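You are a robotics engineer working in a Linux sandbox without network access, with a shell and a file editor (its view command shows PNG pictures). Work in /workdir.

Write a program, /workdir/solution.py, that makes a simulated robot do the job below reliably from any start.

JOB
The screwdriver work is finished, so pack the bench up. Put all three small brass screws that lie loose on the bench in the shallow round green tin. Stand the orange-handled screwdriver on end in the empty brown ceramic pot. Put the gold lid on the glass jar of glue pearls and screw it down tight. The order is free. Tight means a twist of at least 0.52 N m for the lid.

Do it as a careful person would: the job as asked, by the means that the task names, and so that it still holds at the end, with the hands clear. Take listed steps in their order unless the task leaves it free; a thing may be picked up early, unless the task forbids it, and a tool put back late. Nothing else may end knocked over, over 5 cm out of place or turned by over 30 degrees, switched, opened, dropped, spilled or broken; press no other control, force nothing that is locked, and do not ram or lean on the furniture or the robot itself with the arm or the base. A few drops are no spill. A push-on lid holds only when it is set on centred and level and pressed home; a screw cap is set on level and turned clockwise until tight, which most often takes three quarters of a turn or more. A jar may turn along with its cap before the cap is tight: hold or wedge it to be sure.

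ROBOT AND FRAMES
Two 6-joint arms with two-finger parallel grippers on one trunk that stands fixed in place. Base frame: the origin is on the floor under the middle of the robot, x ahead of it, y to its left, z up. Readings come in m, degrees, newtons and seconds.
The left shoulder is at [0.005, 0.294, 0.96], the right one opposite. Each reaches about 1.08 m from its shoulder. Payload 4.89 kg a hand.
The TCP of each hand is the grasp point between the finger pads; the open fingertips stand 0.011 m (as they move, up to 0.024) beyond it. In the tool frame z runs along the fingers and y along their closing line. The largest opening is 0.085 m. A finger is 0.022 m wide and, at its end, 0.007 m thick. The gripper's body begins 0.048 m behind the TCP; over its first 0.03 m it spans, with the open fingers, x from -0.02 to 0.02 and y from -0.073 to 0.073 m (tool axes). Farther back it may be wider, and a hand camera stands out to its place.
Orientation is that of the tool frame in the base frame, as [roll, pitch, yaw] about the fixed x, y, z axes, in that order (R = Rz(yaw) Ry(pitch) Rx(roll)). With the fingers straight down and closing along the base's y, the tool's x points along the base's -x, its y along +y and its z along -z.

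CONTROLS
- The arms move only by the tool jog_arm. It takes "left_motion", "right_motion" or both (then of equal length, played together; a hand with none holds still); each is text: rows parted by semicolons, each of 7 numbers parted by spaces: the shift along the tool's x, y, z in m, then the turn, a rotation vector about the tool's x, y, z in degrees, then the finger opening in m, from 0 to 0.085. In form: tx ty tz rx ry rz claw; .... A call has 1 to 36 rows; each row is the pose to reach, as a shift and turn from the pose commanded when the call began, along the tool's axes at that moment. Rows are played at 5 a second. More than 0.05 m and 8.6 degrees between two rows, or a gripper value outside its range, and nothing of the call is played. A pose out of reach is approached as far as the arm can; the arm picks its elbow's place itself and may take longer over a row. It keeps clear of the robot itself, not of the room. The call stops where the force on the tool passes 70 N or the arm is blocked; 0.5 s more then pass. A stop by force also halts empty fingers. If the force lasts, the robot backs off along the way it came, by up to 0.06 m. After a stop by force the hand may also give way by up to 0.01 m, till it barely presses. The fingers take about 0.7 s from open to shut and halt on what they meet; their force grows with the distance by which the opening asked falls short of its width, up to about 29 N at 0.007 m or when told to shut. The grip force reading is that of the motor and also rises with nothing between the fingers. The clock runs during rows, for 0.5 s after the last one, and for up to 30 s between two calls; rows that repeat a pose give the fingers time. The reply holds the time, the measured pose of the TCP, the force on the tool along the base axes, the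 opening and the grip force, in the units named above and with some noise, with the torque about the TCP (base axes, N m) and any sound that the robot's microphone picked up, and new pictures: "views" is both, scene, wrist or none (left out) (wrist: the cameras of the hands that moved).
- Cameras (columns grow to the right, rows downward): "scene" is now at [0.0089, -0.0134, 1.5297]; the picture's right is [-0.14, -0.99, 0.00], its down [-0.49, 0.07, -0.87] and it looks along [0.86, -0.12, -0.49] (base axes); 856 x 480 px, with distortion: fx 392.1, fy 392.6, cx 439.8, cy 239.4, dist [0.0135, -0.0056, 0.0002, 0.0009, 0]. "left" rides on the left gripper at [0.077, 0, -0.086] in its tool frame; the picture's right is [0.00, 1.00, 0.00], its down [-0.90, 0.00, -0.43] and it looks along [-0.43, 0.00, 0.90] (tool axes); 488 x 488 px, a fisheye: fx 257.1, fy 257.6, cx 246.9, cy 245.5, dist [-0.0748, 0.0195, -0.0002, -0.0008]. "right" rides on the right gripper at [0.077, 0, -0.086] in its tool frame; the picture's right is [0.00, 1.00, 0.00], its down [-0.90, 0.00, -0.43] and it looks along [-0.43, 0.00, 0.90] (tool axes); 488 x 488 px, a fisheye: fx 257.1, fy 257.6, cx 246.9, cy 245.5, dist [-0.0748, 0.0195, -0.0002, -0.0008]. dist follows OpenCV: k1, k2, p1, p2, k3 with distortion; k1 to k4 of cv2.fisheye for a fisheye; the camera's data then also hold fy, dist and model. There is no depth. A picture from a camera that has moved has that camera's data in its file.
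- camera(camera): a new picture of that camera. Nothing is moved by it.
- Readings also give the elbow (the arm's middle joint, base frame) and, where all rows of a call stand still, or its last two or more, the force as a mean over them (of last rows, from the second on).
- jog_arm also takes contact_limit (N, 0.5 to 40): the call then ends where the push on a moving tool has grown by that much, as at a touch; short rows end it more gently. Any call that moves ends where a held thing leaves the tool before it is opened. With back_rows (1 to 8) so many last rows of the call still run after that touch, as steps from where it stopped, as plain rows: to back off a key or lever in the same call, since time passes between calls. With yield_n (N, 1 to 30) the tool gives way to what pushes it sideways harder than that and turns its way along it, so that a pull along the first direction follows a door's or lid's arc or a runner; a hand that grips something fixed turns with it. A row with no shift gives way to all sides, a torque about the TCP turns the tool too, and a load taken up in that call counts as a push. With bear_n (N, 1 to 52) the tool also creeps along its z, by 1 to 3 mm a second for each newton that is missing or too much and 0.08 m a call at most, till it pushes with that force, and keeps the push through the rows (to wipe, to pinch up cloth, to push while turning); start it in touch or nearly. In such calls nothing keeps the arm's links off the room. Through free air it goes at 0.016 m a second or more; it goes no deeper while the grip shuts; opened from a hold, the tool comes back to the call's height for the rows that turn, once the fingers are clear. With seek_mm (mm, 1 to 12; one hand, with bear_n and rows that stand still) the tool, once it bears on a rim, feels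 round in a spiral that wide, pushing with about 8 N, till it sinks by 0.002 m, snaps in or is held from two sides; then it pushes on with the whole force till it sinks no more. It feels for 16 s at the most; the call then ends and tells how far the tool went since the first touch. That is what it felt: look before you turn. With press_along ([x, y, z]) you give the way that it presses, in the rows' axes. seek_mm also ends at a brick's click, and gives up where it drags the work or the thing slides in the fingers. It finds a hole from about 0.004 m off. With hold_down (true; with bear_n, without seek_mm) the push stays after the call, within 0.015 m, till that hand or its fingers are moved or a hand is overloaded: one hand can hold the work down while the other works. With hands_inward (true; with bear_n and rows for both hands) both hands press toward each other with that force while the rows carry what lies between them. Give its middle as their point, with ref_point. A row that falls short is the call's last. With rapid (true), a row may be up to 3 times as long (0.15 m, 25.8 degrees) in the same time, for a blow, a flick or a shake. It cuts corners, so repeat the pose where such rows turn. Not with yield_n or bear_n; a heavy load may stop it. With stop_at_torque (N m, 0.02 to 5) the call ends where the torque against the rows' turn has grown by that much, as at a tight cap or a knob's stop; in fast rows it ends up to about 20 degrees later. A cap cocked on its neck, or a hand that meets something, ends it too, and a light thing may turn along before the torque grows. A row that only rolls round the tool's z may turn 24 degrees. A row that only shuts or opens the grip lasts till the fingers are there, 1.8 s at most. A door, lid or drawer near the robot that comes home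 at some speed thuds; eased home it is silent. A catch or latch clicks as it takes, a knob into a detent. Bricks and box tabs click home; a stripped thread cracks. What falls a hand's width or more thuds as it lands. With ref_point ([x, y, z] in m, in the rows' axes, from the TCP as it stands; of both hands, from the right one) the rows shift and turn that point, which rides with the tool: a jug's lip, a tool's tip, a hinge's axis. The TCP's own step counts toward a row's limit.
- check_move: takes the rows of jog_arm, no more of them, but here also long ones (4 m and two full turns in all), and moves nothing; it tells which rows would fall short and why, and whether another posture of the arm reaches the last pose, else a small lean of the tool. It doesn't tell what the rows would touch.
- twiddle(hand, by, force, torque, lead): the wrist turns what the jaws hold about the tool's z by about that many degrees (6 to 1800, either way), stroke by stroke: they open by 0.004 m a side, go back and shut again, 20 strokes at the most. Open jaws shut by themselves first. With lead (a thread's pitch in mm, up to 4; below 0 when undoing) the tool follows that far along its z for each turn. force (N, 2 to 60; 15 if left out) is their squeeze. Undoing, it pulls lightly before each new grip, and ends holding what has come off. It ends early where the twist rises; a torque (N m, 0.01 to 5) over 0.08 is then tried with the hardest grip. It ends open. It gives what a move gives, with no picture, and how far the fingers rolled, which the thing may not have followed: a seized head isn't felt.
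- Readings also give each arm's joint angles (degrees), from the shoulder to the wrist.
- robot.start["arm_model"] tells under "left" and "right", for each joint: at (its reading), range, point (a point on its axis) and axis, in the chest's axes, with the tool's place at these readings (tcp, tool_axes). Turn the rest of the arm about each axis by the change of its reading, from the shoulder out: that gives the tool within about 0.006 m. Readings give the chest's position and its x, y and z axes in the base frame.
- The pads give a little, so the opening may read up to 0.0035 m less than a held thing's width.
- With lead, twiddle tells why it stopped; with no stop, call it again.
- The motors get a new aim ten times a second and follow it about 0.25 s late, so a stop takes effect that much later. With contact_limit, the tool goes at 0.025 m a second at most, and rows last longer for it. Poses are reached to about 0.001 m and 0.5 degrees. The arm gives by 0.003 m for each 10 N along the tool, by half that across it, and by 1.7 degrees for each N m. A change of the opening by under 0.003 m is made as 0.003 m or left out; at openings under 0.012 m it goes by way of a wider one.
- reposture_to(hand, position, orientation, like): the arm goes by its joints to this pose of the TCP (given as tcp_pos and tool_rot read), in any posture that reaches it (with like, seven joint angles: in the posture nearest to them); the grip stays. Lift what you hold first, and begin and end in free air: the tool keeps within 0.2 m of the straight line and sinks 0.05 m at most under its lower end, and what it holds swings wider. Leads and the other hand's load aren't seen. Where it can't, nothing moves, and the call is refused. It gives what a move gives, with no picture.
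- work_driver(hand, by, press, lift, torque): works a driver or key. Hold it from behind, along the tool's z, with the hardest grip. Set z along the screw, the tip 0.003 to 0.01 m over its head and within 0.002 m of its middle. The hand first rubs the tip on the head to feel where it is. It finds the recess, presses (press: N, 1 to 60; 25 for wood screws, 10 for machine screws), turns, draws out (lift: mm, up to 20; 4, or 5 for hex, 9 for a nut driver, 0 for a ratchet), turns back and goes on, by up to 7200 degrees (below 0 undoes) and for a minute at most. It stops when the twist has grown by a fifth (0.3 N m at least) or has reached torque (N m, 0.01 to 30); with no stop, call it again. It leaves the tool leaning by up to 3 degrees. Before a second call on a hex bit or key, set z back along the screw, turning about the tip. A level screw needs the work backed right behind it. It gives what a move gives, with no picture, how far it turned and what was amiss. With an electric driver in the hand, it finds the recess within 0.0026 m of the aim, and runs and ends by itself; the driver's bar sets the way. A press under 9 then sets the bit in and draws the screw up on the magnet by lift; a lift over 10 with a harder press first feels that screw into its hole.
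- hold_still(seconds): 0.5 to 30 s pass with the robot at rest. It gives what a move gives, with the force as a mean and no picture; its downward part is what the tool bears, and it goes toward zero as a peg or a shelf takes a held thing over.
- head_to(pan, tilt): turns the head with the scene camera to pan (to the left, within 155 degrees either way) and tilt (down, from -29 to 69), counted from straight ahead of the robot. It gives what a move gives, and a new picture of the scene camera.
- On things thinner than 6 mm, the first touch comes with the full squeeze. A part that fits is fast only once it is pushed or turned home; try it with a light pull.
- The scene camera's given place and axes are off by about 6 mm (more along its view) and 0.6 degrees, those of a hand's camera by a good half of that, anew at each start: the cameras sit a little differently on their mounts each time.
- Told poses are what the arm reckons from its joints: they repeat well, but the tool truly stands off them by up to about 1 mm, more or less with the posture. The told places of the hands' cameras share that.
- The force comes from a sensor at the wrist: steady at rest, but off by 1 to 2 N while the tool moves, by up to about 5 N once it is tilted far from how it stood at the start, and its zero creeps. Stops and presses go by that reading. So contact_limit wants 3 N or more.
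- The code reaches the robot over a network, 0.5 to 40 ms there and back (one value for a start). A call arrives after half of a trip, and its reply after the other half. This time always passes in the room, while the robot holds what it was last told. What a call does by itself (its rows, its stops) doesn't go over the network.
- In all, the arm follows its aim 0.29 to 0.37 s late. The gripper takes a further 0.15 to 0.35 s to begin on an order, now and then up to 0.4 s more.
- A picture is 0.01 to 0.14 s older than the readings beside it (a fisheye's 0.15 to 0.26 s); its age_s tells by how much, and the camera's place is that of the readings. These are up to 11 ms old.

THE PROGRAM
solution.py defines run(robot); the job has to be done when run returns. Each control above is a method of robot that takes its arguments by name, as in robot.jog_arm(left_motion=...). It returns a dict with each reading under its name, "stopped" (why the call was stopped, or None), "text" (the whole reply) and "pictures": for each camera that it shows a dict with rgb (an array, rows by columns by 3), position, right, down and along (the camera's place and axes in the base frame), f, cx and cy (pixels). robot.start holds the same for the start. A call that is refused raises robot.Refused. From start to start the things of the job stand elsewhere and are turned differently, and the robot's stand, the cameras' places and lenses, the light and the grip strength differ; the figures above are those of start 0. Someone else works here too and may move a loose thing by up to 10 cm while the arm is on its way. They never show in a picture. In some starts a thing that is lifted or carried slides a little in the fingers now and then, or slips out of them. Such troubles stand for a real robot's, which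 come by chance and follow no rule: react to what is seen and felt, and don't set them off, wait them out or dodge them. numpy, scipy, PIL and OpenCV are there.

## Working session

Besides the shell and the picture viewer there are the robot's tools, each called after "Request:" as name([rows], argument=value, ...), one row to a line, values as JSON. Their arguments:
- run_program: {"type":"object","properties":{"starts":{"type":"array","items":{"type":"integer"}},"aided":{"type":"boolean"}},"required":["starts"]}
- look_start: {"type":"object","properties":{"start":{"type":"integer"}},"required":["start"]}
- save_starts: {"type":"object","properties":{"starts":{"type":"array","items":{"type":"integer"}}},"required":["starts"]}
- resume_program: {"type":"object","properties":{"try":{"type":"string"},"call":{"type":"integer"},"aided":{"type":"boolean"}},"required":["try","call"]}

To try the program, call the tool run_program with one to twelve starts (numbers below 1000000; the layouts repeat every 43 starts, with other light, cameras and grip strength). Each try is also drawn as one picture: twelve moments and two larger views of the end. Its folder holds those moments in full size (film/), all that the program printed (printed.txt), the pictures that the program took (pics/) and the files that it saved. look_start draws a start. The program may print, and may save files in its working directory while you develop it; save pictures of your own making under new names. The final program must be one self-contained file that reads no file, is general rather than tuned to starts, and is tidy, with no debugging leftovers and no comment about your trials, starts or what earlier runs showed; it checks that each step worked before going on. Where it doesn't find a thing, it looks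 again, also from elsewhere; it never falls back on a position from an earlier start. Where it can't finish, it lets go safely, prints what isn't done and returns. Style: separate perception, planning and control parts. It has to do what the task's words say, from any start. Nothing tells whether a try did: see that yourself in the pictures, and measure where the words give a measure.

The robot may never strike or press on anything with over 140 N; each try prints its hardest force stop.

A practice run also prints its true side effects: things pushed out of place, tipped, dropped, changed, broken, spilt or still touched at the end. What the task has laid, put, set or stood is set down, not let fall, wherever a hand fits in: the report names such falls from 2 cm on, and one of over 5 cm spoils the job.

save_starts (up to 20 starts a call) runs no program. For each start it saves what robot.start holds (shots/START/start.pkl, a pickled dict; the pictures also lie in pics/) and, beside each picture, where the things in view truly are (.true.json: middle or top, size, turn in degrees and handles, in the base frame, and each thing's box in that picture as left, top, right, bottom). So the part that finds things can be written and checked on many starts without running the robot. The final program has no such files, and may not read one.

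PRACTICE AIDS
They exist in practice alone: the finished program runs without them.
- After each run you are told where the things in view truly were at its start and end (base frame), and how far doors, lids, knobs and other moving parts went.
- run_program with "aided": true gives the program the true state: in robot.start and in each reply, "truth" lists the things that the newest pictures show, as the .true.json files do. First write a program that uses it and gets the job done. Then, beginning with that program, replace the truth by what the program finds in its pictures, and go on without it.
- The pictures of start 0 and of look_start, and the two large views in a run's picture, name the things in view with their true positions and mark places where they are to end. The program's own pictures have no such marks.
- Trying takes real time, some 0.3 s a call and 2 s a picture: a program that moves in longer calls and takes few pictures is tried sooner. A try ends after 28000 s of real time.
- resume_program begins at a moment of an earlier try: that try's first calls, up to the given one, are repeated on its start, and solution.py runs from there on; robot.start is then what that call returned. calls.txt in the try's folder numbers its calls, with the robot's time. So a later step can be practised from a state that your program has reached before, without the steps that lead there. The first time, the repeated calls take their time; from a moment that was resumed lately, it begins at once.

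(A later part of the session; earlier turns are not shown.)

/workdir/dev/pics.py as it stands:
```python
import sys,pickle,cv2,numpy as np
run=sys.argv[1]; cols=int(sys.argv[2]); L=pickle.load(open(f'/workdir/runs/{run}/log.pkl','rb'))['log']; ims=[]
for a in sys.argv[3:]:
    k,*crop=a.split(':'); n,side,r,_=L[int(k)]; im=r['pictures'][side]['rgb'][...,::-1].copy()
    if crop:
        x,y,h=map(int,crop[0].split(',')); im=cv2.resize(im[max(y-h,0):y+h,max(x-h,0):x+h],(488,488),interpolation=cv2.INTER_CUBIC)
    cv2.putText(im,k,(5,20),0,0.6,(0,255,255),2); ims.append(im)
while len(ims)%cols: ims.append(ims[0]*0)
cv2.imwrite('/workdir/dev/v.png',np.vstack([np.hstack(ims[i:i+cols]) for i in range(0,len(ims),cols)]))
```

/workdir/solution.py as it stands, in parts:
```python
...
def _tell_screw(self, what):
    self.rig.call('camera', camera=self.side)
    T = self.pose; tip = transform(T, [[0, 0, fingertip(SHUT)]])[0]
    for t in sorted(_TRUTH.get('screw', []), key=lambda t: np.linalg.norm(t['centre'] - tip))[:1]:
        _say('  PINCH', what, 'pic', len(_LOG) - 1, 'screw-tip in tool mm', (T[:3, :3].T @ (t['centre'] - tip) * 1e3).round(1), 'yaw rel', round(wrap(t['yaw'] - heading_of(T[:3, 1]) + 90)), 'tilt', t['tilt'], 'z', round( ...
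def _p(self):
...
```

Request:
run_program(starts=[38,81,124,167,210,253,37,80,123,166,120,206], aided=true)

```text
start 38: the program ran to its end; ended at 540 s after 185 calls; force stops 0; side effects: none; picture: runs/040_start38/film.png
truly, at the start (base frame, m): green tin middle [0.698, -0.423, 0.945], turned 147.0 degrees; cross screwdriver middle [0.717, -0.148, 0.95], turned 107.0 degrees; brush jar middle [0.823, -0.052, 0.977], turned -75.0 degrees; jar of glue pearls middle [0.823, 0.107, 0.989], turned -22.0 degrees
truly, at the end (base frame, m): green tin middle [0.698, -0.423, 0.945], turned 147.0 degrees; cross screwdriver middle [0.717, -0.148, 0.95], turned 107.0 degrees; brush jar middle [0.823, -0.052, 0.977], turned -75.0 degrees; jar of glue pearls middle [0.823, 0.107, 0.989], turned -22.0 degrees; loose bare key middle [0.905, 0.027, 0.973], turned -90.0 degrees; loose bare key middle [0.938, 0.027, 0.973], turned -90.0 degrees; key cradle middle [0.938, 0.015, 0.951], turned -90.0 degrees; loose bare key middle [0.971, 0.027, 0.973], turned -90.0 degrees; white keytop middle [1.0, -0.3, 0.956], turned -90.0 degrees; key lead middle [1.028, -0.187, 0.944], turned -89.0 degrees; key lead middle [1.033, -0.211, 0.944], turned -89.0 degrees; key lead middle [1.045, -0.17, 0.944], turned -89.0 degrees; tin of key leads middle [1.051, -0.194, 0.945], turned -89.0 degrees; white keytop middle [1.0, -0.335, 0.956], turned -90.0 degrees; key lead middle [1.056, -0.219, 0.944], turned -89.0 degrees; key lead middle [1.068, -0.178, 0.944], turned -89.0 degrees
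truly, parts that move: glue pot switch turns from -14 (shut) to 14 (open) degrees: -14 at the start, -14 to -14 on the way, -14 at the end; kitchen scale tare button slides from 0 (shut) to 2 (open) mm: -0 at the start, -0 to -0 on the way, -0 at the end; liner thermometer needle turns from 0 (shut) to 270 (open) degrees: 0 at the start, 0 to 0 on the way, 0 at the end; jacket thermometer needle turns from 0 (shut) to 270 (open) degrees: 0 at the start, 0 to 0 on the way, 0 at the end
Trouble: the screw slipped in the fingers.
Trouble: no further screw was found lying on the bench.
Trouble: no further screw was found lying on the bench.
calls 185 time 540.1 cpu 181
capped

start 81: the program ran to its end; ended at 298 s after 111 calls; force stops 0; side effects: none; picture: runs/040_start81/film.png
truly, at the start (base frame, m): green tin middle [0.698, -0.423, 0.945], turned 146.0 degrees; spare capstan middle [0.836, -0.182, 0.94], turned 95.0 degrees; spare capstan middle [0.756, 0.025, 0.94], turned 145.0 degrees; cross screwdriver middle [0.717, -0.148, 0.95], turned 106.0 degrees; brush jar middle [0.823, -0.052, 0.977], turned -75.0 degrees; jar of glue pearls middle [0.823, 0.107, 0.989], turned -22.0 degrees; lid middle [0.77, 0.25, 0.942], turned -90.0 degrees
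truly, at the end (base frame, m): spare capstan middle [0.706, -0.439, 0.944], turned -58.0 degrees; green tin middle [0.696, -0.423, 0.945], turned 146.0 degrees; spare capstan middle [0.685, -0.434, 0.944], turned 36.0 degrees; spare capstan middle [0.703, -0.409, 0.944], turned 58.0 degrees; cross screwdriver middle [0.717, -0.148, 0.95], turned 106.0 degrees; brush jar middle [0.823, -0.052, 0.977], turned -75.0 degrees; jar of glue pearls middle [0.823, 0.107, 0.989], turned -22.0 degrees
truly, parts that move: glue pot switch turns from -14 (shut) to 14 (open) degrees: -14 at the start, -14 to -14 on the way, -14 at the end; kitchen scale tare button slides from 0 (shut) to 2 (open) mm: -0 at the start, -0 to -0 on the way, -0 at the end; liner thermometer needle turns from 0 (shut) to 270 (open) degrees: 0 at the start, 0 to 0 on the way, 0 at the end; jacket thermometer needle turns from 0 (shut) to 270 (open) degrees: 0 at the start, 0 to 0 on the way, 0 at the end
Done: all three screws in the tin.
Done: the lid tight on the jar, and the jar in its place.
Done: the screwdriver on end in the pot.
calls 111 time 298.1 cpu 106

start 124: the program ran to its end; ended at 292 s after 112 calls; force stops 0; side effects: none; picture: runs/040_start124/film.png
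truly, at the start (base frame, m): green tin middle [0.698, -0.423, 0.945], turned 146.0 degrees; spare capstan middle [0.836, -0.182, 0.94], turned 95.0 degrees; spare capstan middle [0.756, 0.025, 0.94], turned 145.0 degrees; cross screwdriver middle [0.717, -0.148, 0.95], turned 106.0 degrees; brush jar middle [0.823, -0.052, 0.977], turned -75.0 degrees; jar of glue pearls middle [0.823, 0.107, 0.989], turned -22.0 degrees; lid middle [0.77, 0.25, 0.942], turned -90.0 degrees
truly, at the end (base frame, m): green tin middle [0.697, -0.422, 0.945], turned 147.0 degrees; spare capstan middle [0.693, -0.4, 0.944], turned -80.0 degrees; spare capstan middle [0.694, -0.438, 0.944], turned 80.0 degrees; cross screwdriver middle [0.717, -0.148, 0.95], turned 106.0 degrees; brush jar middle [0.823, -0.052, 0.977], turned -75.0 degrees; jar of glue pearls middle [0.823, 0.107, 0.989], turned -22.0 degrees
truly, parts that move: glue pot switch turns from -14 (shut) to 14 (open) degrees: -14 at the start, -14 to -14 on the way, -14 at the end; kitchen scale tare button slides from 0 (shut) to 2 (open) mm: -0 at the start, -0 to -0 on the way, -0 at the end; liner thermometer needle turns from 0 (shut) to 270 (open) degrees: 0 at the start, 0 to 0 on the way, 0 at the end; jacket thermometer needle turns from 0 (shut) to 270 (open) degrees: 0 at the start, 0 to 0 on the way, 0 at the end
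Done: all three screws in the tin.
Done: the lid tight on the jar, and the jar in its place.
Done: the screwdriver on end in the pot.
calls 112 time 291.8 cpu 93

start 167: the program ran to its end; ended at 552 s after 171 calls; force stops 0; side effects: none; picture: runs/040_start167/film.png
truly, at the start (base frame, m): green tin middle [0.698, -0.423, 0.945], turned 147.0 degrees; spare capstan middle [0.836, -0.181, 0.94], turned 95.0 degrees; spare capstan middle [0.756, 0.025, 0.94], turned 145.0 degrees; cross screwdriver middle [0.717, -0.148, 0.95], turned 107.0 degrees; brush jar middle [0.823, -0.052, 0.977], turned -75.0 degrees; jar of glue pearls middle [0.823, 0.107, 0.989], turned -22.0 degrees
truly, at the end (base frame, m): spare capstan middle [1.003, -0.086, 0.937], turned 127.0 degrees; cross screwdriver middle [0.717, -0.148, 0.95], turned 107.0 degrees; brush jar middle [0.823, -0.052, 0.977], turned -75.0 degrees; jar of glue pearls middle [0.823, 0.107, 0.989], turned -22.0 degrees; loose bare key middle [0.971, 0.027, 0.973], turned -90.0 degrees; loose bare key middle [0.938, 0.027, 0.973], turned -90.0 degrees; key cradle middle [0.938, 0.015, 0.951], turned -90.0 degrees; loose bare key middle [0.905, 0.027, 0.973], turned -90.0 degrees; key lead middle [1.048, -0.17, 0.944], turned -92.0 degrees; key lead middle [1.071, -0.179, 0.944], turned -92.0 degrees; tin of key leads middle [1.052, -0.195, 0.945], turned -92.0 degrees; pencil middle [1.125, -0.11, 0.939], turned -82.0 degrees; key lead middle [1.075, -0.203, 0.944], turned -92.0 degrees; key lead middle [1.056, -0.219, 0.944], turned -92.0 degrees; glue pot switch middle [1.014, 0.133, 0.982], turned to -14.0 degrees (shut -14.0, open 14.0); white keytop middle [1.0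, -0.3, 0.956], turned -90.0 degrees
truly, parts that move: glue pot switch turns from -14 (shut) to 14 (open) degrees: -14 at the start, -14 to -14 on the way, -14 at the end; kitchen scale tare button slides from 0 (shut) to 2 (open) mm: -0 at the start, -0 to -0 on the way, -0 at the end; jacket thermometer needle turns from 0 (shut) to 270 (open) degrees: 0 at the start, 0 to 0 on the way, 0 at the end; liner thermometer needle turns from 0 (shut) to 270 (open) degrees: 0 at the start, 0 to 0 on the way, 0 at the end
Trouble: the screw does not show where it was expected.
calls 171 time 552.5 cpu 216
capped

start 210: the program ran to its end; ended at 276 s after 101 calls; force stops 0; side effects: none; picture: runs/040_start210/film.png
truly, at the start (base frame, m): green tin middle [0.698, -0.423, 0.945], turned 147.0 degrees; cross screwdriver middle [0.717, -0.148, 0.95], turned 107.0 degrees; brush jar middle [0.823, -0.052, 0.977], turned -75.0 degrees; jar of glue pearls middle [0.823, 0.107, 0.989], turned -22.0 degrees
truly, at the end (base frame, m): spare capstan middle [0.705, -0.433, 0.944], turned -87.0 degrees; green tin middle [0.699, -0.419, 0.945], turned 146.0 degrees; spare capstan middle [0.677, -0.423, 0.943], turned 50.0 degrees; spare capstan middle [0.71, -0.408, 0.944], turned 38.0 degrees; cross screwdriver middle [0.717, -0.148, 0.95], turned 107.0 degrees; brush jar middle [0.823, -0.052, 0.977], turned -75.0 degrees; jar of glue pearls middle [0.823, 0.107, 0.989], turned -22.0 degrees
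truly, parts that move: glue pot switch turns from -14 (shut) to 14 (open) degrees: -14 at the start, -14 to -14 on the way, -14 at the end; kitchen scale tare button slides from 0 (shut) to 2 (open) mm: -0 at the start, -0 to -0 on the way, -0 at the end; liner thermometer needle turns from 0 (shut) to 270 (open) degrees: 0 at the start, 0 to 0 on the way, 0 at the end; jacket thermometer needle turns from 0 (shut) to 270 (open) degrees: 0 at the start, 0 to 0 on the way, 0 at the end
Done: all three screws in the tin.
Done: the lid tight on the jar, and the jar in its place.
Done: the screwdriver on end in the pot.
calls 101 time 276.4 cpu 89

start 253: the program ran to its end; ended at 410 s after 156 calls; force stops 0; side effects: none; picture: runs/040_start253/film.png
truly, at the start (base frame, m): green tin middle [0.698, -0.423, 0.945], turned 147.0 degrees; spare capstan middle [0.836, -0.181, 0.94], turned 95.0 degrees; spare capstan middle [0.756, 0.025, 0.94], turned 145.0 degrees; cross screwdriver middle [0.717, -0.148, 0.95], turned 107.0 degrees; brush jar middle [0.823, -0.052, 0.977], turned -75.0 degrees; jar of glue pearls middle [0.823, 0.107, 0.989], turned -22.0 degrees; lid middle [0.77, 0.25, 0.942], turned -90.0 degrees
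truly, at the end (base frame, m): spare capstan middle [0.717, -0.439, 0.943], turned -66.0 degrees; green tin middle [0.698, -0.423, 0.945], turned 146.0 degrees; spare capstan middle [0.699, -0.411, 0.944], turned 71.0 degrees; spare capstan middle [0.696, -0.44, 0.944], turned 80.0 degrees; cross screwdriver middle [0.717, -0.148, 0.95], turned 107.0 degrees; brush jar middle [0.823, -0.052, 0.977], turned -75.0 degrees; jar of glue pearls middle [0.823, 0.107, 0.989], turned -22.0 degrees
truly, parts that move: kitchen scale tare button slides from 0 (shut) to 2 (open) mm: -0 at the start, -0 to -0 on the way, -0 at the end; glue pot switch turns from -14 (shut) to 14 (open) degrees: -14 at the start, -14 to -14 on the way, -14 at the end; liner thermometer needle turns from 0 (shut) to 270 (open) degrees: 0 at the start, 0 to 0 on the way, 0 at the end; jacket thermometer needle turns from 0 (shut) to 270 (open) degrees: 0 at the start, 0 to 0 on the way, 0 at the end
Trouble: the screw does not show where it was expected.
Done: all three screws in the tin.
Done: the lid tight on the jar, and the jar in its place.
Done: the screwdriver on end in the pot.
calls 156 time 409.8 cpu 148

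start 37: the program ran to its end; ended at 542 s after 179 calls; force stops 0; side effects: none; picture: runs/040_start37/film.png
truly, at the start (base frame, m): green tin middle [0.837, -0.324, 0.945], turned 102.0 degrees; spare capstan middle [0.664, -0.137, 0.94], turned 87.0 degrees; spare capstan middle [0.679, -0.077, 0.94], turned -4.0 degrees; cross screwdriver middle [0.674, 0.137, 0.95], turned -113.0 degrees; brush jar middle [0.787, 0.054, 0.977], turned -82.0 degrees; jar of glue pearls middle [0.771, 0.383, 0.989], turned -81.0 degrees
truly, at the end (base frame, m): spare capstan middle [0.781, -0.161, 0.94], turned -155.0 degrees; green tin middle [0.838, -0.323, 0.945], turned 102.0 degrees; spare capstan middle [0.847, -0.339, 0.944], turned 119.0 degrees; spare capstan middle [0.827, -0.31, 0.944], turned -39.0 degrees; cross screwdriver middle [0.674, 0.137, 0.95], turned -113.0 degrees; brush jar middle [0.787, 0.054, 0.977], turned -82.0 degrees; jar of glue pearls middle [0.771, 0.383, 0.989], turned -81.0 degrees; white keytop middle [1.0, -0.25, 0.956], turned -90.0 degrees; white keytop middle [1.0, -0.285, 0.956], turned -90.0 degrees; key lead middle [1.027, -0.137, 0.944], turned -90.0 degrees; key lead middle [1.032, -0.162, 0.944], turned -90.0 degrees; white keytop middle [1.0, -0.32, 0.956], turned -90.0 degrees; loose bare key middle [0.905, 0.077, 0.973], turned -90.0 degrees; key lead middle [1.045, -0.121, 0.944], turned -90.0 degrees; tin of key leads middle [1.05, -0.145, 0.945], turned -90.0 degrees; white keytop middle [1.0, -0.355, 0.956], turned -90.0 degrees
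truly, parts that move: glue pot switch turns from -14 (shut) to 14 (open) degrees: -14 at the start, -14 to -14 on the way, -14 at the end; kitchen scale tare button slides from 0 (shut) to 2 (open) mm: -0 at the start, -0 to -0 on the way, -0 at the end; jacket thermometer needle turns from 0 (shut) to 270 (open) degrees: 0 at the start, 0 to 0 on the way, 0 at the end; white piano key one turns from 0 (shut) to 2 (open) degrees: -0 at the start, -0 to -0 on the way, -0 at the end; white piano key three turns from 0 (shut) to 2 (open) degrees: -0 at the start, -0 to -0 on the way, -0 at the end
Trouble: the screw does not show where it was expected.
Trouble: the screw slipped in the fingers.
calls 179 time 542.2 cpu 211
capped

start 80: the program ran to its end; ended at 268 s after 104 calls; force stops 0; side effects: none; picture: runs/040_start80/film.png
truly, at the start (base frame, m): green tin middle [0.837, -0.324, 0.945], turned 102.0 degrees; spare capstan middle [0.664, -0.138, 0.94], turned 87.0 degrees; cross screwdriver middle [0.674, 0.137, 0.95], turned -113.0 degrees; brush jar middle [0.787, 0.054, 0.977], turned -82.0 degrees; jar of glue pearls middle [0.771, 0.383, 0.989], turned -81.0 degrees
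truly, at the end (base frame, m): spare capstan middle [0.848, -0.298, 0.942], turned -87.0 degrees; green tin middle [0.838, -0.323, 0.945], turned 102.0 degrees; spare capstan middle [0.83, -0.337, 0.944], turned 59.0 degrees; spare capstan middle [0.825, -0.311, 0.944], turned -43.0 degrees; cross screwdriver middle [0.674, 0.137, 0.95], turned -113.0 degrees; brush jar middle [0.787, 0.054, 0.977], turned -82.0 degrees; jar of glue pearls middle [0.771, 0.383, 0.989], turned -81.0 degrees
truly, parts that move: glue pot switch turns from -14 (shut) to 14 (open) degrees: -14 at the start, -14 to -14 on the way, -14 at the end; kitchen scale tare button slides from 0 (shut) to 2 (open) mm: -0 at the start, -0 to -0 on the way, -0 at the end; liner thermometer needle turns from 0 (shut) to 270 (open) degrees: 0 at the start, 0 to 0 on the way, 0 at the end; jacket thermometer needle turns from 0 (shut) to 270 (open) degrees: 0 at the start, 0 to 0 on the way, 0 at the end
Done: all three screws in the tin.
Done: the lid tight on the jar, and the jar in its place.
Done: the screwdriver on end in the pot.
calls 104 time 268.0 cpu 84

start 123: the program ran to its end; ended at 350 s after 124 calls; force stops 0; side effects: none; picture: runs/040_start123/film.png
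truly, at the start (base frame, m): green tin middle [0.837, -0.324, 0.945], turned 102.0 degrees; spare capstan middle [0.664, -0.137, 0.94], turned 87.0 degrees; spare capstan middle [0.679, -0.077, 0.94], turned -4.0 degrees; cross screwdriver middle [0.674, 0.137, 0.95], turned -113.0 degrees; brush jar middle [0.787, 0.054, 0.977], turned -82.0 degrees; jar of glue pearls middle [0.771, 0.383, 0.989], turned -81.0 degrees
truly, at the end (base frame, m): spare capstan middle [0.856, -0.33, 0.944], turned 160.0 degrees; green tin middle [0.837, -0.324, 0.945], turned 102.0 degrees; spare capstan middle [0.83, -0.337, 0.944], turned 60.0 degrees; spare capstan middle [0.844, -0.31, 0.944], turned -124.0 degrees; cross screwdriver middle [0.674, 0.137, 0.95], turned -113.0 degrees; brush jar middle [0.697, 0.058, 0.977], turned -85.0 degrees; jar of glue pearls middle [0.771, 0.383, 0.989], turned -81.0 degrees
truly, parts that move: glue pot switch turns from -14 (shut) to 14 (open) degrees: -14 at the start, -14 to -14 on the way, -14 at the end; kitchen scale tare button slides from 0 (shut) to 2 (open) mm: -0 at the start, -0 to -0 on the way, -0 at the end; jacket thermometer needle turns from 0 (shut) to 270 (open) degrees: 0 at the start, 0 to 0 on the way, 0 at the end
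Trouble: the pot has been moved.
Done: all three screws in the tin.
Done: the lid tight on the jar, and the jar in its place.
Done: the screwdriver on end in the pot.
calls 124 time 350.2 cpu 128

start 166: the program ran to its end; ended at 285 s after 106 calls; force stops 0; side effects: none; picture: runs/040_start166/film.png
truly, at the start (base frame, m): green tin middle [0.837, -0.324, 0.945], turned 102.0 degrees; spare capstan middle [0.664, -0.138, 0.94], turned 87.0 degrees; cross screwdriver middle [0.674, 0.137, 0.95], turned -113.0 degrees; brush jar middle [0.787, 0.054, 0.977], turned -82.0 degrees; jar of glue pearls middle [0.771, 0.383, 0.989], turned -81.0 degrees
truly, at the end (base frame, m): spare capstan middle [0.848, -0.313, 0.944], turned -128.0 degrees; green tin middle [0.837, -0.324, 0.945], turned 102.0 degrees; spare capstan middle [0.846, -0.341, 0.944], turned 115.0 degrees; spare capstan middle [0.825, -0.309, 0.944], turned -38.0 degrees; cross screwdriver middle [0.674, 0.137, 0.95], turned -113.0 degrees; brush jar middle [0.787, 0.054, 0.977], turned -82.0 degrees; jar of glue pearls middle [0.771, 0.383, 0.989], turned -81.0 degrees
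truly, parts that move: glue pot switch turns from -14 (shut) to 14 (open) degrees: -14 at the start, -14 to -14 on the way, -14 at the end; kitchen scale tare button slides from 0 (shut) to 2 (open) mm: -0 at the start, -0 to -0 on the way, -0 at the end; liner thermometer needle turns from 0 (shut) to 270 (open) degrees: 0 at the start, 0 to 0 on the way, 0 at the end; jacket thermometer needle turns from 0 (shut) to 270 (open) degrees: 0 at the start, 0 to 0 on the way, 0 at the end
Done: all three screws in the tin.
Done: the lid tight on the jar, and the jar in its place.
Done: the screwdriver on end in the pot.
calls 106 time 285.4 cpu 112

start 120: the program ran to its end; ended at 546 s after 193 calls; force stops 0; side effects: none; picture: runs/040_start120/film.png
truly, at the start (base frame, m): spare capstan middle [0.777, -0.2, 0.94], turned 71.0 degrees; green tin middle [0.716, -0.428, 0.945], turned 40.0 degrees; spare capstan middle [0.715, -0.207, 0.94], turned -102.0 degrees; spare capstan middle [0.814, -0.024, 0.94], turned 89.0 degrees; cross screwdriver middle [0.61, 0.062, 0.95], turned 80.0 degrees; brush jar middle [0.734, -0.098, 0.977], turned -47.0 degrees; jar of glue pearls middle [0.738, 0.065, 0.989], turned 126.0 degrees; lid middle [0.72, 0.2, 0.942], turned -90.0 degrees
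truly, at the end (base frame, m): spare capstan middle [0.724, -0.415, 0.941], turned -111.0 degrees; green tin middle [0.716, -0.428, 0.945], turned 40.0 degrees; spare capstan middle [0.708, -0.444, 0.944], turned 55.0 degrees; spare capstan middle [0.827, -0.031, 0.94], turned 111.0 degrees; cross screwdriver middle [0.61, 0.062, 0.95], turned 80.0 degrees; brush jar middle [0.734, -0.098, 0.977], turned -47.0 degrees; jar of glue pearls middle [0.738, 0.065, 0.989], turned 126.0 degrees; loose bare key middle [0.855, -0.023, 0.973], turned -90.0 degrees; loose bare key middle [0.888, -0.023, 0.973], turned -90.0 degrees; key cradle middle [0.888, -0.035, 0.951], turned -90.0 degrees; loose bare key middle [0.921, -0.023, 0.973], turned -90.0 degrees; glue pot switch middle [0.964, 0.083, 0.982], turned to -14.0 degrees (shut -14.0, open 14.0); key lead middle [0.995, -0.221, 0.944], turned -90.0 degrees; key lead middle [0.977, -0.237, 0.944], turned -90.0 degrees; lid middle [0.72, 0.2, 0.942], turned -90.0 degrees; electric glue pot middle [1.057, 0.1, 0.997], turned -90.0 degrees
truly, parts that move: kitchen scale tare button slides from 0 (shut) to 2 (open) mm: -0 at the start, -0 to -0 on the way, -0 at the end; glue pot switch turns from -14 (shut) to 14 (open) degrees: -14 at the start, -14 to -14 on the way, -14 at the end; jacket thermometer needle turns from 0 (shut) to 270 (open) degrees: 0 at the start, 0 to 0 on the way, 0 at the end
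Trouble: the screw does not show where it was expected.
Trouble: the screw slipped in the fingers.
calls 193 time 545.8 cpu 212
capped

start 206: the program ran to its end; ended at 248 s after 93 calls; force stops 0; side effects: none; picture: runs/040_start206/film.png
truly, at the start (base frame, m): spare capstan middle [0.777, -0.2, 0.94], turned 71.0 degrees; green tin middle [0.716, -0.428, 0.945], turned 40.0 degrees; spare capstan middle [0.715, -0.207, 0.94], turned -102.0 degrees; spare capstan middle [0.814, -0.024, 0.94], turned 89.0 degrees; cross screwdriver middle [0.61, 0.062, 0.95], turned 80.0 degrees; brush jar middle [0.734, -0.098, 0.977], turned -47.0 degrees; jar of glue pearls middle [0.738, 0.065, 0.989], turned 126.0 degrees; lid middle [0.72, 0.2, 0.942], turned -90.0 degrees
truly, at the end (base frame, m): spare capstan middle [0.697, -0.438, 0.941], turned 82.0 degrees; green tin middle [0.715, -0.428, 0.945], turned 39.0 degrees; spare capstan middle [0.723, -0.41, 0.944], turned -119.0 degrees; spare capstan middle [0.729, -0.437, 0.944], turned 139.0 degrees; cross screwdriver middle [0.61, 0.062, 0.95], turned 80.0 degrees; brush jar middle [0.734, -0.098, 0.977], turned -47.0 degrees; jar of glue pearls middle [0.738, 0.065, 0.989], turned 126.0 degrees; polishing rag middle [0.712, 0.695, 0.938], its own corners [[0.601, 0.782, 0.938], [0.628, 0.585, 0.941], [0.823, 0.611, 0.939], [0.799, 0.805, 0.938]], 100% lying open
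truly, parts that move: kitchen scale tare button slides from 0 (shut) to 2 (open) mm: -0 at the start, -0 to -0 on the way, -0 at the end; glue pot switch turns from -14 (shut) to 14 (open) degrees: -14 at the start, -14 to -14 on the way, -14 at the end; jacket thermometer needle turns from 0 (shut) to 270 (open) degrees: 0 at the start, 0 to 0 on the way, 0 at the end
Done: all three screws in the tin.
Done: the lid tight on the jar, and the jar in its place.
Done: the screwdriver on end in the pot.
calls 93 time 248.2 cpu 90
```

```bash
cd /workdir && cat /tmp/src_038/*.py > solution.py; for s in 38 167 120 37; do echo "=== $s"; awk '/TIN count 2/{f=1} f||s==37' s=$s runs/040_start$s/trace.txt | grep -E "PINCH|^!!|cost|TIN|jog [0-9]+ c |left the tool|^     screw|-> screw" | grep -v -E "^!! (pick|place|inspect)" | sed -E 's/\{.*//; s/stopped in row ([0-9]+) \(right hand\): the force.*/row \1/; s/screw-tip in tool mm //' | cut -c1-150 | head -62; done
```

```text
=== 38
  TIN count 2 area 301 pic 22
  -> right (1.0312 -0.1272 0.0235 h-156 l-32 r0) o0.052 cost 7.0
  -> screw (1.0380 -0.1170 h-116) fit 0.94 err (-2 -3) z0.005 yaw+1 tilt0
  -> right (1.0306 -0.1263 0.0235 h-159 l-32 r0) o0.052 cost 6.4
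    76 210s r jog 23 c (1.0208 -0.1294 0.0420 h-160 l-32 r0) w0.0524 [-0.4, 0.3, 1.3] g0 Tz 0.02 row 11
  -> right (1.0382 -0.1122 0.0261 h-148 l-40 r-5) o0.044 cost 11.1
  -> screw (1.0380 -0.1165 h-117) fit 0.85 err (-2 -2) z0.005 yaw-1 tilt0
  -> right (1.0313 -0.1147 0.0261 h-180 l-40 r5) o0.044 cost 10.3
  -> screw (1.0375 -0.1150 h-114) fit 0.93 err (-2 -1) z0.005 yaw+2 tilt0
  -> right (1.0375 -0.1102 0.0261 h-147 l-40 r-5) o0.044 cost 12.9
    86 265s r jog 23 c (1.0387 -0.1084 0.0244 h-147 l-40 r-5) w0.0445 [-2.9, -0.8, 2.8] g0 Tz -0.03 
  PINCH before pic 26 [-14.    6.5 -11.1] yaw rel 27 tilt 0 z 0.005 w 0.0445
  PINCH after pic 27 [-16.    1.5 -11.3] yaw rel 13 tilt 22 z 0.005 w 0.0041
    102 286s r jog 30  (0.9866 -0.2213 0.0977 h-121 l-26 r3) w0.0000 [-0.5, -0.4, 0.3] g22 Tz 0.03 stopped in row 9 (right hand): the held thing left 
!! pack_screws the screw slipped in the fingers 
     screwdriver (0.7175 -0.1485 h104) fit 0.52 err (0 -0) z0.015 yaw-2 tilt0
  TIN count 2 area 294 pic 40
!! pack_screws no further screw was found lying on the bench 
     screwdriver (0.7180 -0.1490 h104) fit 0.50 err (1 -1) z0.015 yaw-3 tilt0
  TIN count 2 area 295 pic 53
!! pack_screws no further screw was found lying on the bench 
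=== 167
  TIN count 2 area 272 pic 22
  -> right (1.0327 -0.1233 0.0260 h-154 l-32 r5) o0.044 cost 8.2
  -> screw (1.0395 -0.1155 h-114) fit 0.95 err (-0 -1) z0.005 yaw+2 tilt0
  -> right (1.0332 -0.1267 0.0251 h-158 l-32 r-5) o0.052 cost 7.2
    76 205s r jog 23 c (1.0223 -0.1332 0.0455 h-158 l-32 r-5) w0.0519 [-1.3, -0.9, 1.7] g0 Tz 0.01 row 10
  -> right (1.0332 -0.1267 0.0251 h22 l32 r5) o0.052 cost 10.4
  -> screw (1.0385 -0.1155 h-109) fit 0.87 err (-1 -1) z0.005 yaw+7 tilt0
  -> right (1.0320 -0.1131 0.0249 h175 l-40 r5) o0.048 cost 11.4
  -> screw (1.0395 -0.1155 h-114) fit 0.94 err (-0 -1) z0.005 yaw+2 tilt0
  -> right (1.0332 -0.1267 0.0251 h22 l32 r5) o0.052 cost 10.2
    84 249s r jog 23 c (1.0232 -0.1328 0.0453 h22 l32 r5) w0.0519 [-1.0, -1.3, 1.6] g1 Tz 0.02 row 11
  -> right (1.0395 -0.1107 0.0253 h-147 l-40 r-5) o0.044 cost 16.2
  -> screw (1.0395 -0.1155 h-117) fit 0.91 err (-0 -1) z0.005 yaw-1 tilt0
  -> right (1.0328 -0.1137 0.0253 h-180 l-40 r5) o0.044 cost 12.3
  -> screw (1.0390 -0.1155 h-116) fit 0.92 err (-1 -1) z0.005 yaw+1 tilt0
  -> right (1.0324 -0.1142 0.0229 h169 l-40 r0) o0.048 cost 16.4
    93 297s r jog 23 c (1.0326 -0.1144 0.0239 h169 l-40 r0) w0.0481 [-0.9, -2.1, 1.9] g0 Tz 0.18 row 22
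  PINCH before pic 28 [-6.7 -1.8 -5.1] yaw rel 74 tilt 0 z 0.005 w 0.0481
  PINCH after pic 29 [-214.3  352.6 -184.7] yaw rel 91 tilt 9 z 0.009 w 0.0
  -> right (1.0324 -0.1142 0.0229 h169 l-40 r0) o0.048 cost 17.4
!! relocate the screw does not show where it was expected 
!! relocate the screw does not show where it was expected 
!! relocate the screw does not show where it was expected 
!! relocate the screw does not show where it was expected 
!! pack_screws the screw does not show where it was expected 
     screwdriver (0.7185 -0.1485 h105) fit 0.55 err (1 -0) z0.015 yaw-2 tilt0
     screw (0.9160 -0.5995 h107) fit 0.23 err (220 -161) z0.009 yaw+27 tilt9
     screw (1.0035 -0.0880 h-75) fit 0.22 err (1 -2) z0.002 yaw+158 tilt149
     screw (0.8045 0.3105 h4) fit 0.20 err (-198 397) z0.002 yaw-122 tilt149
  TIN count 2 area 279 pic 46
!! relocate the screw does not show where it was expected 
  -> screw (1.0015 -0.0880 h125) fit 0.68 err (-1 -2) z0.002 yaw-2 tilt149
  -> right (0.9988 -0.0910 0.0256 h20 l32 r5) o0.048 cost 69.5
!! relocate the screw does not show where it was expected 
  -> screw (1.0030 -0.0880 h121) fit 0.70 err (0 -2) z0.002 yaw-5 tilt149
  -> right (1.0008 -0.0925 0.0280 h17 l32 r10) o0.040 cost 59.0
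    156 484s r jog 23 c (0.9805 -0.1069 0.0657 h17 l32 r10) w0.0400 [-1.5, -2.1, 1.9] g0 Tz 0.0 row 6
  -> right (1.0008 -0.0925 0.0280 h17 l32 r10) o0.040 cost 70.0
!! relocate the screw does not show where it was expected 
  -> screw (1.0030 -0.0890 h123) fit 0.67 err (0 -3) z0.002 yaw-4 tilt149
  -> right (1.0009 -0.0936 0.0280 h-162 l-32 r-10) o0.040 cost 65.8
    164 515s r jog 23 c (0.9819 -0.1080 0.0656 h-162 l-32 r-10) w0.0400 [-1.0, -1.8, 2.7] g0 Tz -0.02 row 6
  -> right (1.0009 -0.0936 0.0280 h18 l32 r10) o0.040 cost 75.6
!! relocate the screw does not show where it was expected 
  -> screw (1.0035 -0.0890 h121) fit 0.65 err (1 -3) z0.002 yaw-5 tilt149
  -> right (1.0002 -0.0868 0.0260 h-6 l32 r-5) o0.044 cost 69.0
=== 120
  TIN count 2 area 268 pic 58
  -> right (0.8151 -0.0206 0.0249 h30 l8 r-5) o0.044 cost 6.4
  -> screw (0.8135 -0.0230 h88) fit 0.63 err (-0 1) z0.005 yaw-0 tilt0
  -> right (0.8132 -0.0211 0.0249 h27 l8 r-5) o0.044 cost 5.3
    172 480s r jog 23 c (0.8130 -0.0213 0.0265 h27 l8 r-5) w0.0440 [-0.1, -0.8, 0.4] g1 Tz 0.03 row 22
  PINCH before pic 60 [ 3.4 -1.  -2.8] yaw rel 63 tilt 0 z 0.005 w 0.044
  PINCH after pic 61 [ -1.1 -10.9   3. ] yaw rel 64 tilt 52 z 0.005 w 0.0048
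  -> right (0.8136 -0.0249 0.0244 h-16 l8 r5) o0.048 cost 6.8
!! relocate the screw does not show where it was expected 
  -> screw (0.8270 -0.0310 h107) fit 0.76 err (0 0) z0.005 yaw-4 tilt45
  -> right (0.8277 -0.0328 0.0252 h2 l8 r5) o0.040 cost 20.7
=== 37
     screwdriver (0.6730 0.1390 h-112) fit 0.45 err (-1 2) z0.015 yaw+0 tilt0
     screw (0.7800 0.1165 h-137) fit 0.82 err (-1 0) z0.005 yaw+2 tilt0
     screw (0.6800 -0.0765 h-1) fit 0.74 err (1 1) z0.005 yaw+3 tilt0
     screw (0.6655 -0.1365 h85) fit 0.68 err (1 1) z0.005 yaw-1 tilt0
     screw (1.1330 -0.4910 h88) fit 0.23 err (469 -354) z0.005 yaw+2 tilt0
  TIN count 0 area 0 pic 12
  -> right (0.7715 0.1106 0.0232 h85 l0 r-5) o0.052 cost 3.5
!! relocate the screw does not show where it was expected 
  -> screw (0.7830 0.1160 h-137) fit 0.96 err (2 -0) z0.005 yaw+2 tilt0
  -> right (0.7898 0.1248 0.0256 h62 l8 r-5) o0.044 cost 4.6
    35 137s r jog 23 c (0.7898 0.1251 0.0253 h62 l8 r-5) w0.0439 [0.1, -0.5, 1.3] g0 Tz 0.01 row 23
  PINCH before pic 15 [ 67.6  68.8 -18.9] yaw rel 157 tilt 9 z 0.005 w 0.0439
  PINCH after pic 16 [ 67.6  68.6 -17.5] yaw rel 157 tilt 9 z 0.005 w 0.0
  -> right (0.7898 0.1248 0.0256 h-118 l-8 r5) o0.044 cost 5.2
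!! relocate the screw does not show where it was expected 
!! relocate the screw does not show where it was expected 
!! relocate the screw does not show where it was expected 
!! relocate the screw does not show where it was expected 
!! pack_screws the screw does not show where it was expected 
     screwdriver (0.6730 0.1360 h-111) fit 0.47 err (-1 -1) z0.015 yaw+2 tilt0
     screw (0.6815 -0.0770 h-4) fit 0.79 err (2 0) z0.005 yaw-0 tilt0
     screw (0.6655 -0.1355 h88) fit 0.77 err (1 2) z0.005 yaw+2 tilt0
     screw (0.6975 0.0995 h-139) fit 0.59 err (-2 1) z0.005 yaw+2 tilt9
     screw (0.7755 0.3350 h166) fit 0.30 err (77 236) z0.005 yaw-53 tilt9
     screw (0.9180 -0.5525 h107) fit 0.21 err (254 -416) z0.005 yaw+20 tilt0
  TIN count 0 area 0 pic 33
  -> right (0.6905 -0.0777 0.0237 h176 l0 r0) o0.028 cost 0.2
  -> screw (0.6820 -0.0770 h-4) fit 0.96 err (3 0) z0.005 yaw-0 tilt0
  -> right (0.6910 -0.0777 0.0237 h176 l0 r0) o0.028 cost 0.0
    92 309s r jog 23 c (0.6912 -0.0777 0.0238 h176 l0 r0) w0.0281 [-0.7, -0.4, 1.6] g0 Tz 0.02 row 22
  PINCH before pic 35 [-12.3   0.1  -5.4] yaw rel -180 tilt 0 z 0.005 w 0.0281
  PINCH after pic 36 [-12.3   0.5  -5. ] yaw rel -179 tilt 0 z 0.005 w 0.0104
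    105 329s r jog 21 c (0.8346 -0.3202 0.0282 h140 l0 r0) w0.0104 [-0.7, -0.1, 1.5] g42 Tz 0.02 row 13
  TIN count 1 area 126 pic 38
  -> right (0.6657 -0.1265 0.0237 h89 l0 r0) o0.028 cost 0.3
  -> screw (0.6655 -0.1350 h87) fit 0.95 err (1 2) z0.005 yaw+0 tilt0
  -> right (0.6659 -0.1260 0.0237 h87 l0 r0) o0.028 cost 0.0
    113 352s r jog 23 c (0.6653 -0.1261 0.0235 h87 l0 r0) w0.0277 [-0.6, -0.3, 1.7] g0 Tz 0.01 row 23
  PINCH before pic 40 [11.   0.8 -5.7] yaw rel 0 tilt 0 z 0.005 w 0.0277
  PINCH after pic 41 [12.  0. -5.] yaw rel -1 tilt 7 z 0.005 w 0.0104
    126 370s r jog 21 c (0.8412 -0.3287 0.0365 h120 l0 r0) w0.0104 [-0.9, -0.7, 0.1] g42 Tz 0.01 row 9
  TIN count 2 area 256 pic 43
  -> right (0.7013 0.1028 0.0237 h41 l0 r0) o0.028 cost 2.9
  -> screw (0.6995 0.0985 h-141) fit 0.96 err (0 -0) z0.005 yaw-0 tilt9
  -> right (0.6995 0.0985 0.0237 h39 l0 r0) o0.028 cost 2.3
    134 402s r jog 23 c (0.6993 0.0984 0.0237 h39 l0 r0) w0.0277 [-0.5, -0.4, 1.7] g1 Tz 0.03 row 23
  PINCH before pic 45 [-0.1  0.8 -5.5] yaw rel 180 tilt 9 z 0.005 w 0.0277
  PINCH after pic 46 [-1.1  0.2 -4.8] yaw rel -179 tilt 1 z 0.005 w 0.0104
    144 417s r jog 28  (0.8084 -0.2048 0.0665 h26 l0 r0) w0.0000 [-0.8, -0.1, 0.5] g33 Tz 0.01 stopped in row 20 (right hand): the held thing left the
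!! pack_screws the screw slipped in the fingers 
     screwdriver (0.6710 0.1360 h-112) fit 0.42 err (-3 -1) z0.015 yaw+1 tilt0
     screw (0.7820 -0.1605 h-154) fit 0.74 err (1 1) z0.005 yaw+1 tilt9
     screw (0.8040 0.3590 h21) fit 0.22 err (23 520) z0.005 yaw+176 tilt9
  TIN count 2 area 270 pic 59
  -> right (0.7739 -0.1644 0.0237 h26 l0 r0) o0.028 cost 1.9
  -> screw (0.7820 -0.1605 h-154) fit 0.94 err (1 1) z0.005 yaw+1 tilt9
  -> right (0.7739 -0.1644 0.0237 h26 l0 r0) o0.028 cost 1.6
    179 542s r jog 23 c (0.7739 -0.1647 0.0236 h26 l0 r0) w0.0284 [-0.5, 0.0, 1.5] g0 Tz 0.02 row 23
```

```bash
cd /workdir && cat > /tmp/st.py <<'EOF'
import glob,re,sys
rows=[]
for d in sorted(glob.glob('/workdir/runs/039_*')+glob.glob('/workdir/runs/040_*')+glob.glob('/workdir/runs/041_*')):
    L=open(d+'/trace.txt').read().split('\n'); plan=''
    for i,l in enumerate(L):
        if l.startswith('  -> ') and ' o0.' in l and 'cost' in l and 'screw' in L[i-1]: plan=l[5:]; pi=i
        if re.search(r'jog \d+ c ',l) and plan and i-pi<5 and not any('PINCH' in x for x in L[i:i+4]): 
            if len(sys.argv)>1: print('   hit',d[-12:],plan, l.split('(')[1].split()[2])
        if l.startswith('  PINCH before'): b=l
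        if l.startswith('  PINCH after'):
            sk=abs((int(re.search(r'yaw rel (\S+)',b)[1])+90)%180-90); w=float(l.split()[-1]); nxt=' '.join(L[i+1:i+22])
            res='slip' if 'held thing left' in nxt.split('TIN')[0] else 'tin' if 'place cpu' in ' '.join(L[i+1:i+4]) else 'retry'
            if float(plan.split()[-1])>1.2: rows.append((sk,d.split('/')[-1].replace('_start','/'),' '.join(plan.split()[1:]),re.search(r'\[.*\]',b)[0],re.search(r'\[.*\]',l)[0],l.split('yaw rel')[1].split()[0],w,res))
for r in sorted(rows): print(*r)
EOF
python3 /tmp/st.py 1
```

```text
   hit 039_start124 right (1.0339 -0.1228 0.0251 h-161 l-32 r-5) o0.052 cost 5.3 0.0450
   hit 039_start124 right (1.0314 -0.1262 0.0258 h-147 l-40 r-5) o0.036 cost 8.5 0.0392
   hit 039_start124 right (1.0342 -0.1230 0.0251 h-159 l-32 r-5) o0.052 cost 12.1 0.0454
   hit 039_start124 right (1.0311 -0.1249 0.0266 h45 l32 r-5) o0.036 cost 12.6 0.0348
   hit 039_start167 right (1.0347 -0.1255 0.0251 h-159 l-32 r-5) o0.052 cost 5.8 0.0457
   hit 039_start167 right (1.0318 -0.1234 0.0266 h35 l32 r-5) o0.036 cost 11.4 0.0315
   hit /039_start38 right (1.0329 -0.1247 0.0235 h-158 l-32 r0) o0.052 cost 6.2 0.0418
   hit /039_start38 right (1.0329 -0.1247 0.0235 h-158 l-32 r0) o0.052 cost 13.2 0.0418
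   hit /039_start81 right (1.0349 -0.1237 0.0224 h-158 l-32 r0) o0.052 cost 6.3 0.0425
   hit /039_start81 right (1.0338 -0.1223 0.0248 h22 l32 r-5) o0.052 cost 10.0 0.0402
   hit 040_start167 right (1.0332 -0.1267 0.0251 h-158 l-32 r-5) o0.052 cost 7.2 0.0455
   hit 040_start167 right (1.0332 -0.1267 0.0251 h22 l32 r5) o0.052 cost 10.2 0.0453
   hit 040_start167 right (1.0008 -0.0925 0.0280 h17 l32 r10) o0.040 cost 59.0 0.0657
   hit 040_start167 right (1.0009 -0.0936 0.0280 h-162 l-32 r-10) o0.040 cost 65.8 0.0656
   hit 040_start210 right (1.0329 -0.1240 0.0232 h-158 l-32 r0) o0.052 cost 6.7 0.0419
   hit 040_start253 right (1.0338 -0.1261 0.0245 h-159 l-32 r-5) o0.052 cost 6.8 0.0449
   hit /040_start37 right (0.7739 -0.1644 0.0237 h26 l0 r0) o0.028 cost 1.6 0.0236
   hit /040_start38 right (1.0306 -0.1263 0.0235 h-159 l-32 r0) o0.052 cost 6.4 0.0420
   hit /040_start81 right (1.0317 -0.1272 0.0248 h22 l32 r5) o0.052 cost 7.4 0.0448
   hit /040_start81 right (1.0330 -0.1254 0.0248 h-161 l-32 r-5) o0.052 cost 8.2 0.0446
0 040/37 (0.6995 0.0985 0.0237 h39 l0 r0) o0.028 cost 2.3 [-0.1  0.8 -5.5] [-1.1  0.2 -4.8] -179 0.0104 slip
0 040/80 (0.6880 -0.0792 0.0235 h176 l0 r0) o0.028 cost 1.6 [-9.1 -1.5 -6.8] [-9.6  0.3 -6.2] -180 0.0104 tin
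1 039/77 (0.8131 -0.0128 0.0256 h91 l8 r-5) o0.028 cost 6.0 [13.6  0.8 -4.1] [14.  -0.  -4.3] -2 0.0105 tin
3 039/37 (0.6517 -0.0120 0.0238 h-177 l0 r0) o0.028 cost 1.5 [ 4.8  0.6 -4.6] [ 5.1  0.2 -4. ] 1 0.0104 tin
5 040/253 (0.8253 -0.1188 0.0227 h102 l0 r0) o0.028 cost 1.3 [-9.7  1.  -5.6] [-9.8  1.2 -5.1] -5 0.0039 tin
6 039/87 (0.7681 0.0931 0.0280 h-54 l-24 r5) o0.028 cost 2.5 [ 2.8 -1.8  1.1] [ 2.9 -2.2  0.9] 7 0.0104 tin
8 040/123 (0.7743 0.1078 0.0254 h32 l8 r0) o0.028 cost 1.7 [-7.2  4.  -2.4] [-7.5  2.4 -1.4] -171 0.0104 tin
8 040/124 (1.0325 -0.1112 0.0270 h-157 l-32 r5) o0.028 cost 7.4 [-9.8 -0.2 -1.6] [-10.4  -1.4  -1.9] 5 0.0039 tin
12 039/163 (0.8133 -0.0145 0.0259 h101 l-8 r-5) o0.028 cost 5.3 [7.1 2.8 0.6] [ 7.4  2.7 -0.7] -12 0.0104 tin
12 039/34 (0.8123 -0.0135 0.0263 h101 l-8 r-5) o0.028 cost 4.7 [7.  2.5 0.5] [ 7.3  2.5 -0.7] -12 0.0105 tin
13 040/206 (0.8103 -0.0148 0.0279 h101 l-16 r-5) o0.028 cost 4.6 [ 2.7  0.  -0. ] [3.3 2.2 0.1] -11 0.0105 tin
23 039/167 (1.0279 -0.1222 0.0270 h174 l-32 r-5) o0.028 cost 8.1 [-2.1 -4.6  1.6] [-1.9 -4.7  1.5] 29 0.0104 tin
23 040/37 (0.7898 0.1248 0.0256 h62 l8 r-5) o0.044 cost 4.6 [ 67.6  68.8 -18.9] [ 67.6  68.6 -17.5] 157 0.0 retry
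25 039/81 (1.0361 -0.1199 0.0258 h-145 l-40 r-5) o0.032 cost 13.1 [-9.8 -1.  -5.4] [-10.1   0.6  -5.2] 1 0.0039 tin
27 040/38 (1.0375 -0.1102 0.0261 h-147 l-40 r-5) o0.044 cost 12.9 [-14.    6.5 -11.1] [-16.    1.5 -11.3] 13 0.0041 slip
28 039/38 (1.0407 -0.1101 0.0252 h-148 l-40 r-5) o0.052 cost 10.7 [-15.5   4.7 -13.4] [-16.4   2.6 -11.9] 29 0.0163 retry
28 040/210 (1.0353 -0.1201 0.0265 h-148 l-40 r-5) o0.032 cost 11.0 [-9.3 -0.7 -5.7] [-8.7 -0.8 -6.2] 2 0.0038 tin
28 040/253 (1.0380 -0.1151 0.0252 h-148 l-40 r-5) o0.036 cost 10.9 [-12.2   1.7  -7. ] [-13.2  -1.9  -7.5] 5 0.0039 tin
28 040/81 (1.0407 -0.1092 0.0249 h-148 l-40 r-5) o0.044 cost 14.0 [-16.    4.3 -11.9] [-17.2   1.5 -12.1] 10 0.0039 tin
29 039/37 (0.7838 0.1195 0.0256 h69 l8 r-5) o0.044 cost 4.9 [ 7.4  2.2 -5. ] [ 7.5  0.8 -3.5] 151 0.0209 retry
36 039/37 (0.7783 0.1163 0.0268 h-104 l0 r10) o0.040 cost 4.9 [-0.2 -0.6 -2.7] [-2.   0.4 -2.2] -3 0.0065 slip
36 039/87 (0.8493 0.0355 0.0261 h-14 l16 r0) o0.028 cost 1.6 [103.6  44.1 -32. ] [103.5  44.4 -31.9] -36 0.0 retry
42 040/124 (1.0332 -0.1144 0.0238 h-159 l-40 r0) o0.040 cost 9.0 [-7.8  2.8 -5.6] [-11.6  -1.6  -4.5] 6 0.0039 retry
42 040/166 (0.7693 0.1085 0.0221 h82 l0 r-5) o0.056 cost 5.4 [-9.2 -8.6 -4.9] [-12.   -2.7  -2.4] 165 0.0105 tin
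43 039/80 (0.7717 0.1078 0.0230 h84 l0 r-5) o0.052 cost 4.9 [-8.7 -6.7 -7.6] [-8.9 -7.8 -6.5] 137 0.0465 retry
43 040/80 (0.7708 0.1073 0.0230 h84 l0 r-5) o0.052 cost 3.6 [-9.3 -7.9 -6.9] [-15.8  -4.2  -5. ] 162 0.0104 tin
45 039/37 (0.7707 0.1067 0.0227 h85 l0 r-5) o0.056 cost 4.3 [-9.7 -7.3 -6.2] [-10.1  -8.4  -4.2] 135 0.0392 retry
45 039/80 (0.7718 0.1081 0.0230 h-95 l0 r5) o0.052 cost 5.1 [ 8.7  7.3 -7. ] [ 8.6  8.9 -5. ] -46 0.0288 retry
60 039/80 (0.7760 0.1125 0.0276 h99 l-8 r-10) o0.044 cost 6.8 [-6.2 -2.4 -3.5] [  3.2 -11.    3.2] 99 0.0036 slip
63 040/120 (0.8132 -0.0211 0.0249 h27 l8 r-5) o0.044 cost 5.3 [ 3.4 -1.  -2.8] [ -1.1 -10.9   3. ] 64 0.0048 retry
66 039/120 (0.8147 -0.0264 0.0249 h154 l-8 r-5) o0.044 cost 5.6 [-4.3 -0.4 -2.8] [-3.7  5.5  0. ] -60 0.0151 retry
68 039/124 (1.0340 -0.1094 0.0270 h-178 l-40 r10) o0.044 cost 14.4 [-10.7   0.3  -3.8] [-16.2  -0.3  -5.7] 14 0.0039 tin
68 039/167 (1.0340 -0.1124 0.0270 h-178 l-40 r10) o0.044 cost 13.8 [-10.7  -2.5  -4. ] [-11.3  -0.9  -2.4] 25 0.0032 slip
69 039/38 (1.0352 -0.1192 0.0284 h169 l-32 r-10) o0.048 cost 14.2 [-10.2  -2.1  -4.8] [-10.1  -3.6  -4.2] 69 0.0435 retry
72 039/120 (0.8112 -0.0305 0.0231 h167 l0 r-5) o0.048 cost 6.0 [-0.4 -0.7 -5.4] [-0.2 -0.5 -3.7] -73 0.0308 retry
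73 039/120 (0.8112 -0.0300 0.0231 h-13 l0 r5) o0.048 cost 6.5 [ 0.3 -0.5 -5.2] [ 0.2  1.  -4. ] 107 0.0305 retry
74 040/167 (1.0324 -0.1142 0.0229 h169 l-40 r0) o0.048 cost 16.4 [-6.7 -1.8 -5.1] [-214.3  352.6 -184.7] 91 0.0 retry
80 039/120 (0.8113 -0.0316 0.0231 h174 l0 r-5) o0.048 cost 8.5 [-0.3  0.1 -5. ] [-0.  -0.2 -3.9] -80 0.0311 retry
84 039/120 (0.8122 -0.0273 0.0244 h11 l8 r-5) o0.048 cost 7.4 [ 4.6 -0.7 -4.2] [ 4.7 -2.6 -2.8] 84 0.0308 retry
```

```bash
cd /workdir && grep -n "camera" runs/040_start38/trace.txt | sed -n '27,42p' | awk '{print $4,$6}' | xargs; python3 dev/pics.py 040_start38 3 27 36 37 38 49 51
```

```text
right 26 right 27 left 28 left 29 left 30 left 31 left 32 left 33 right 34 right 35 right 36 right 37 right 38 right 39 right 40 left 41
```

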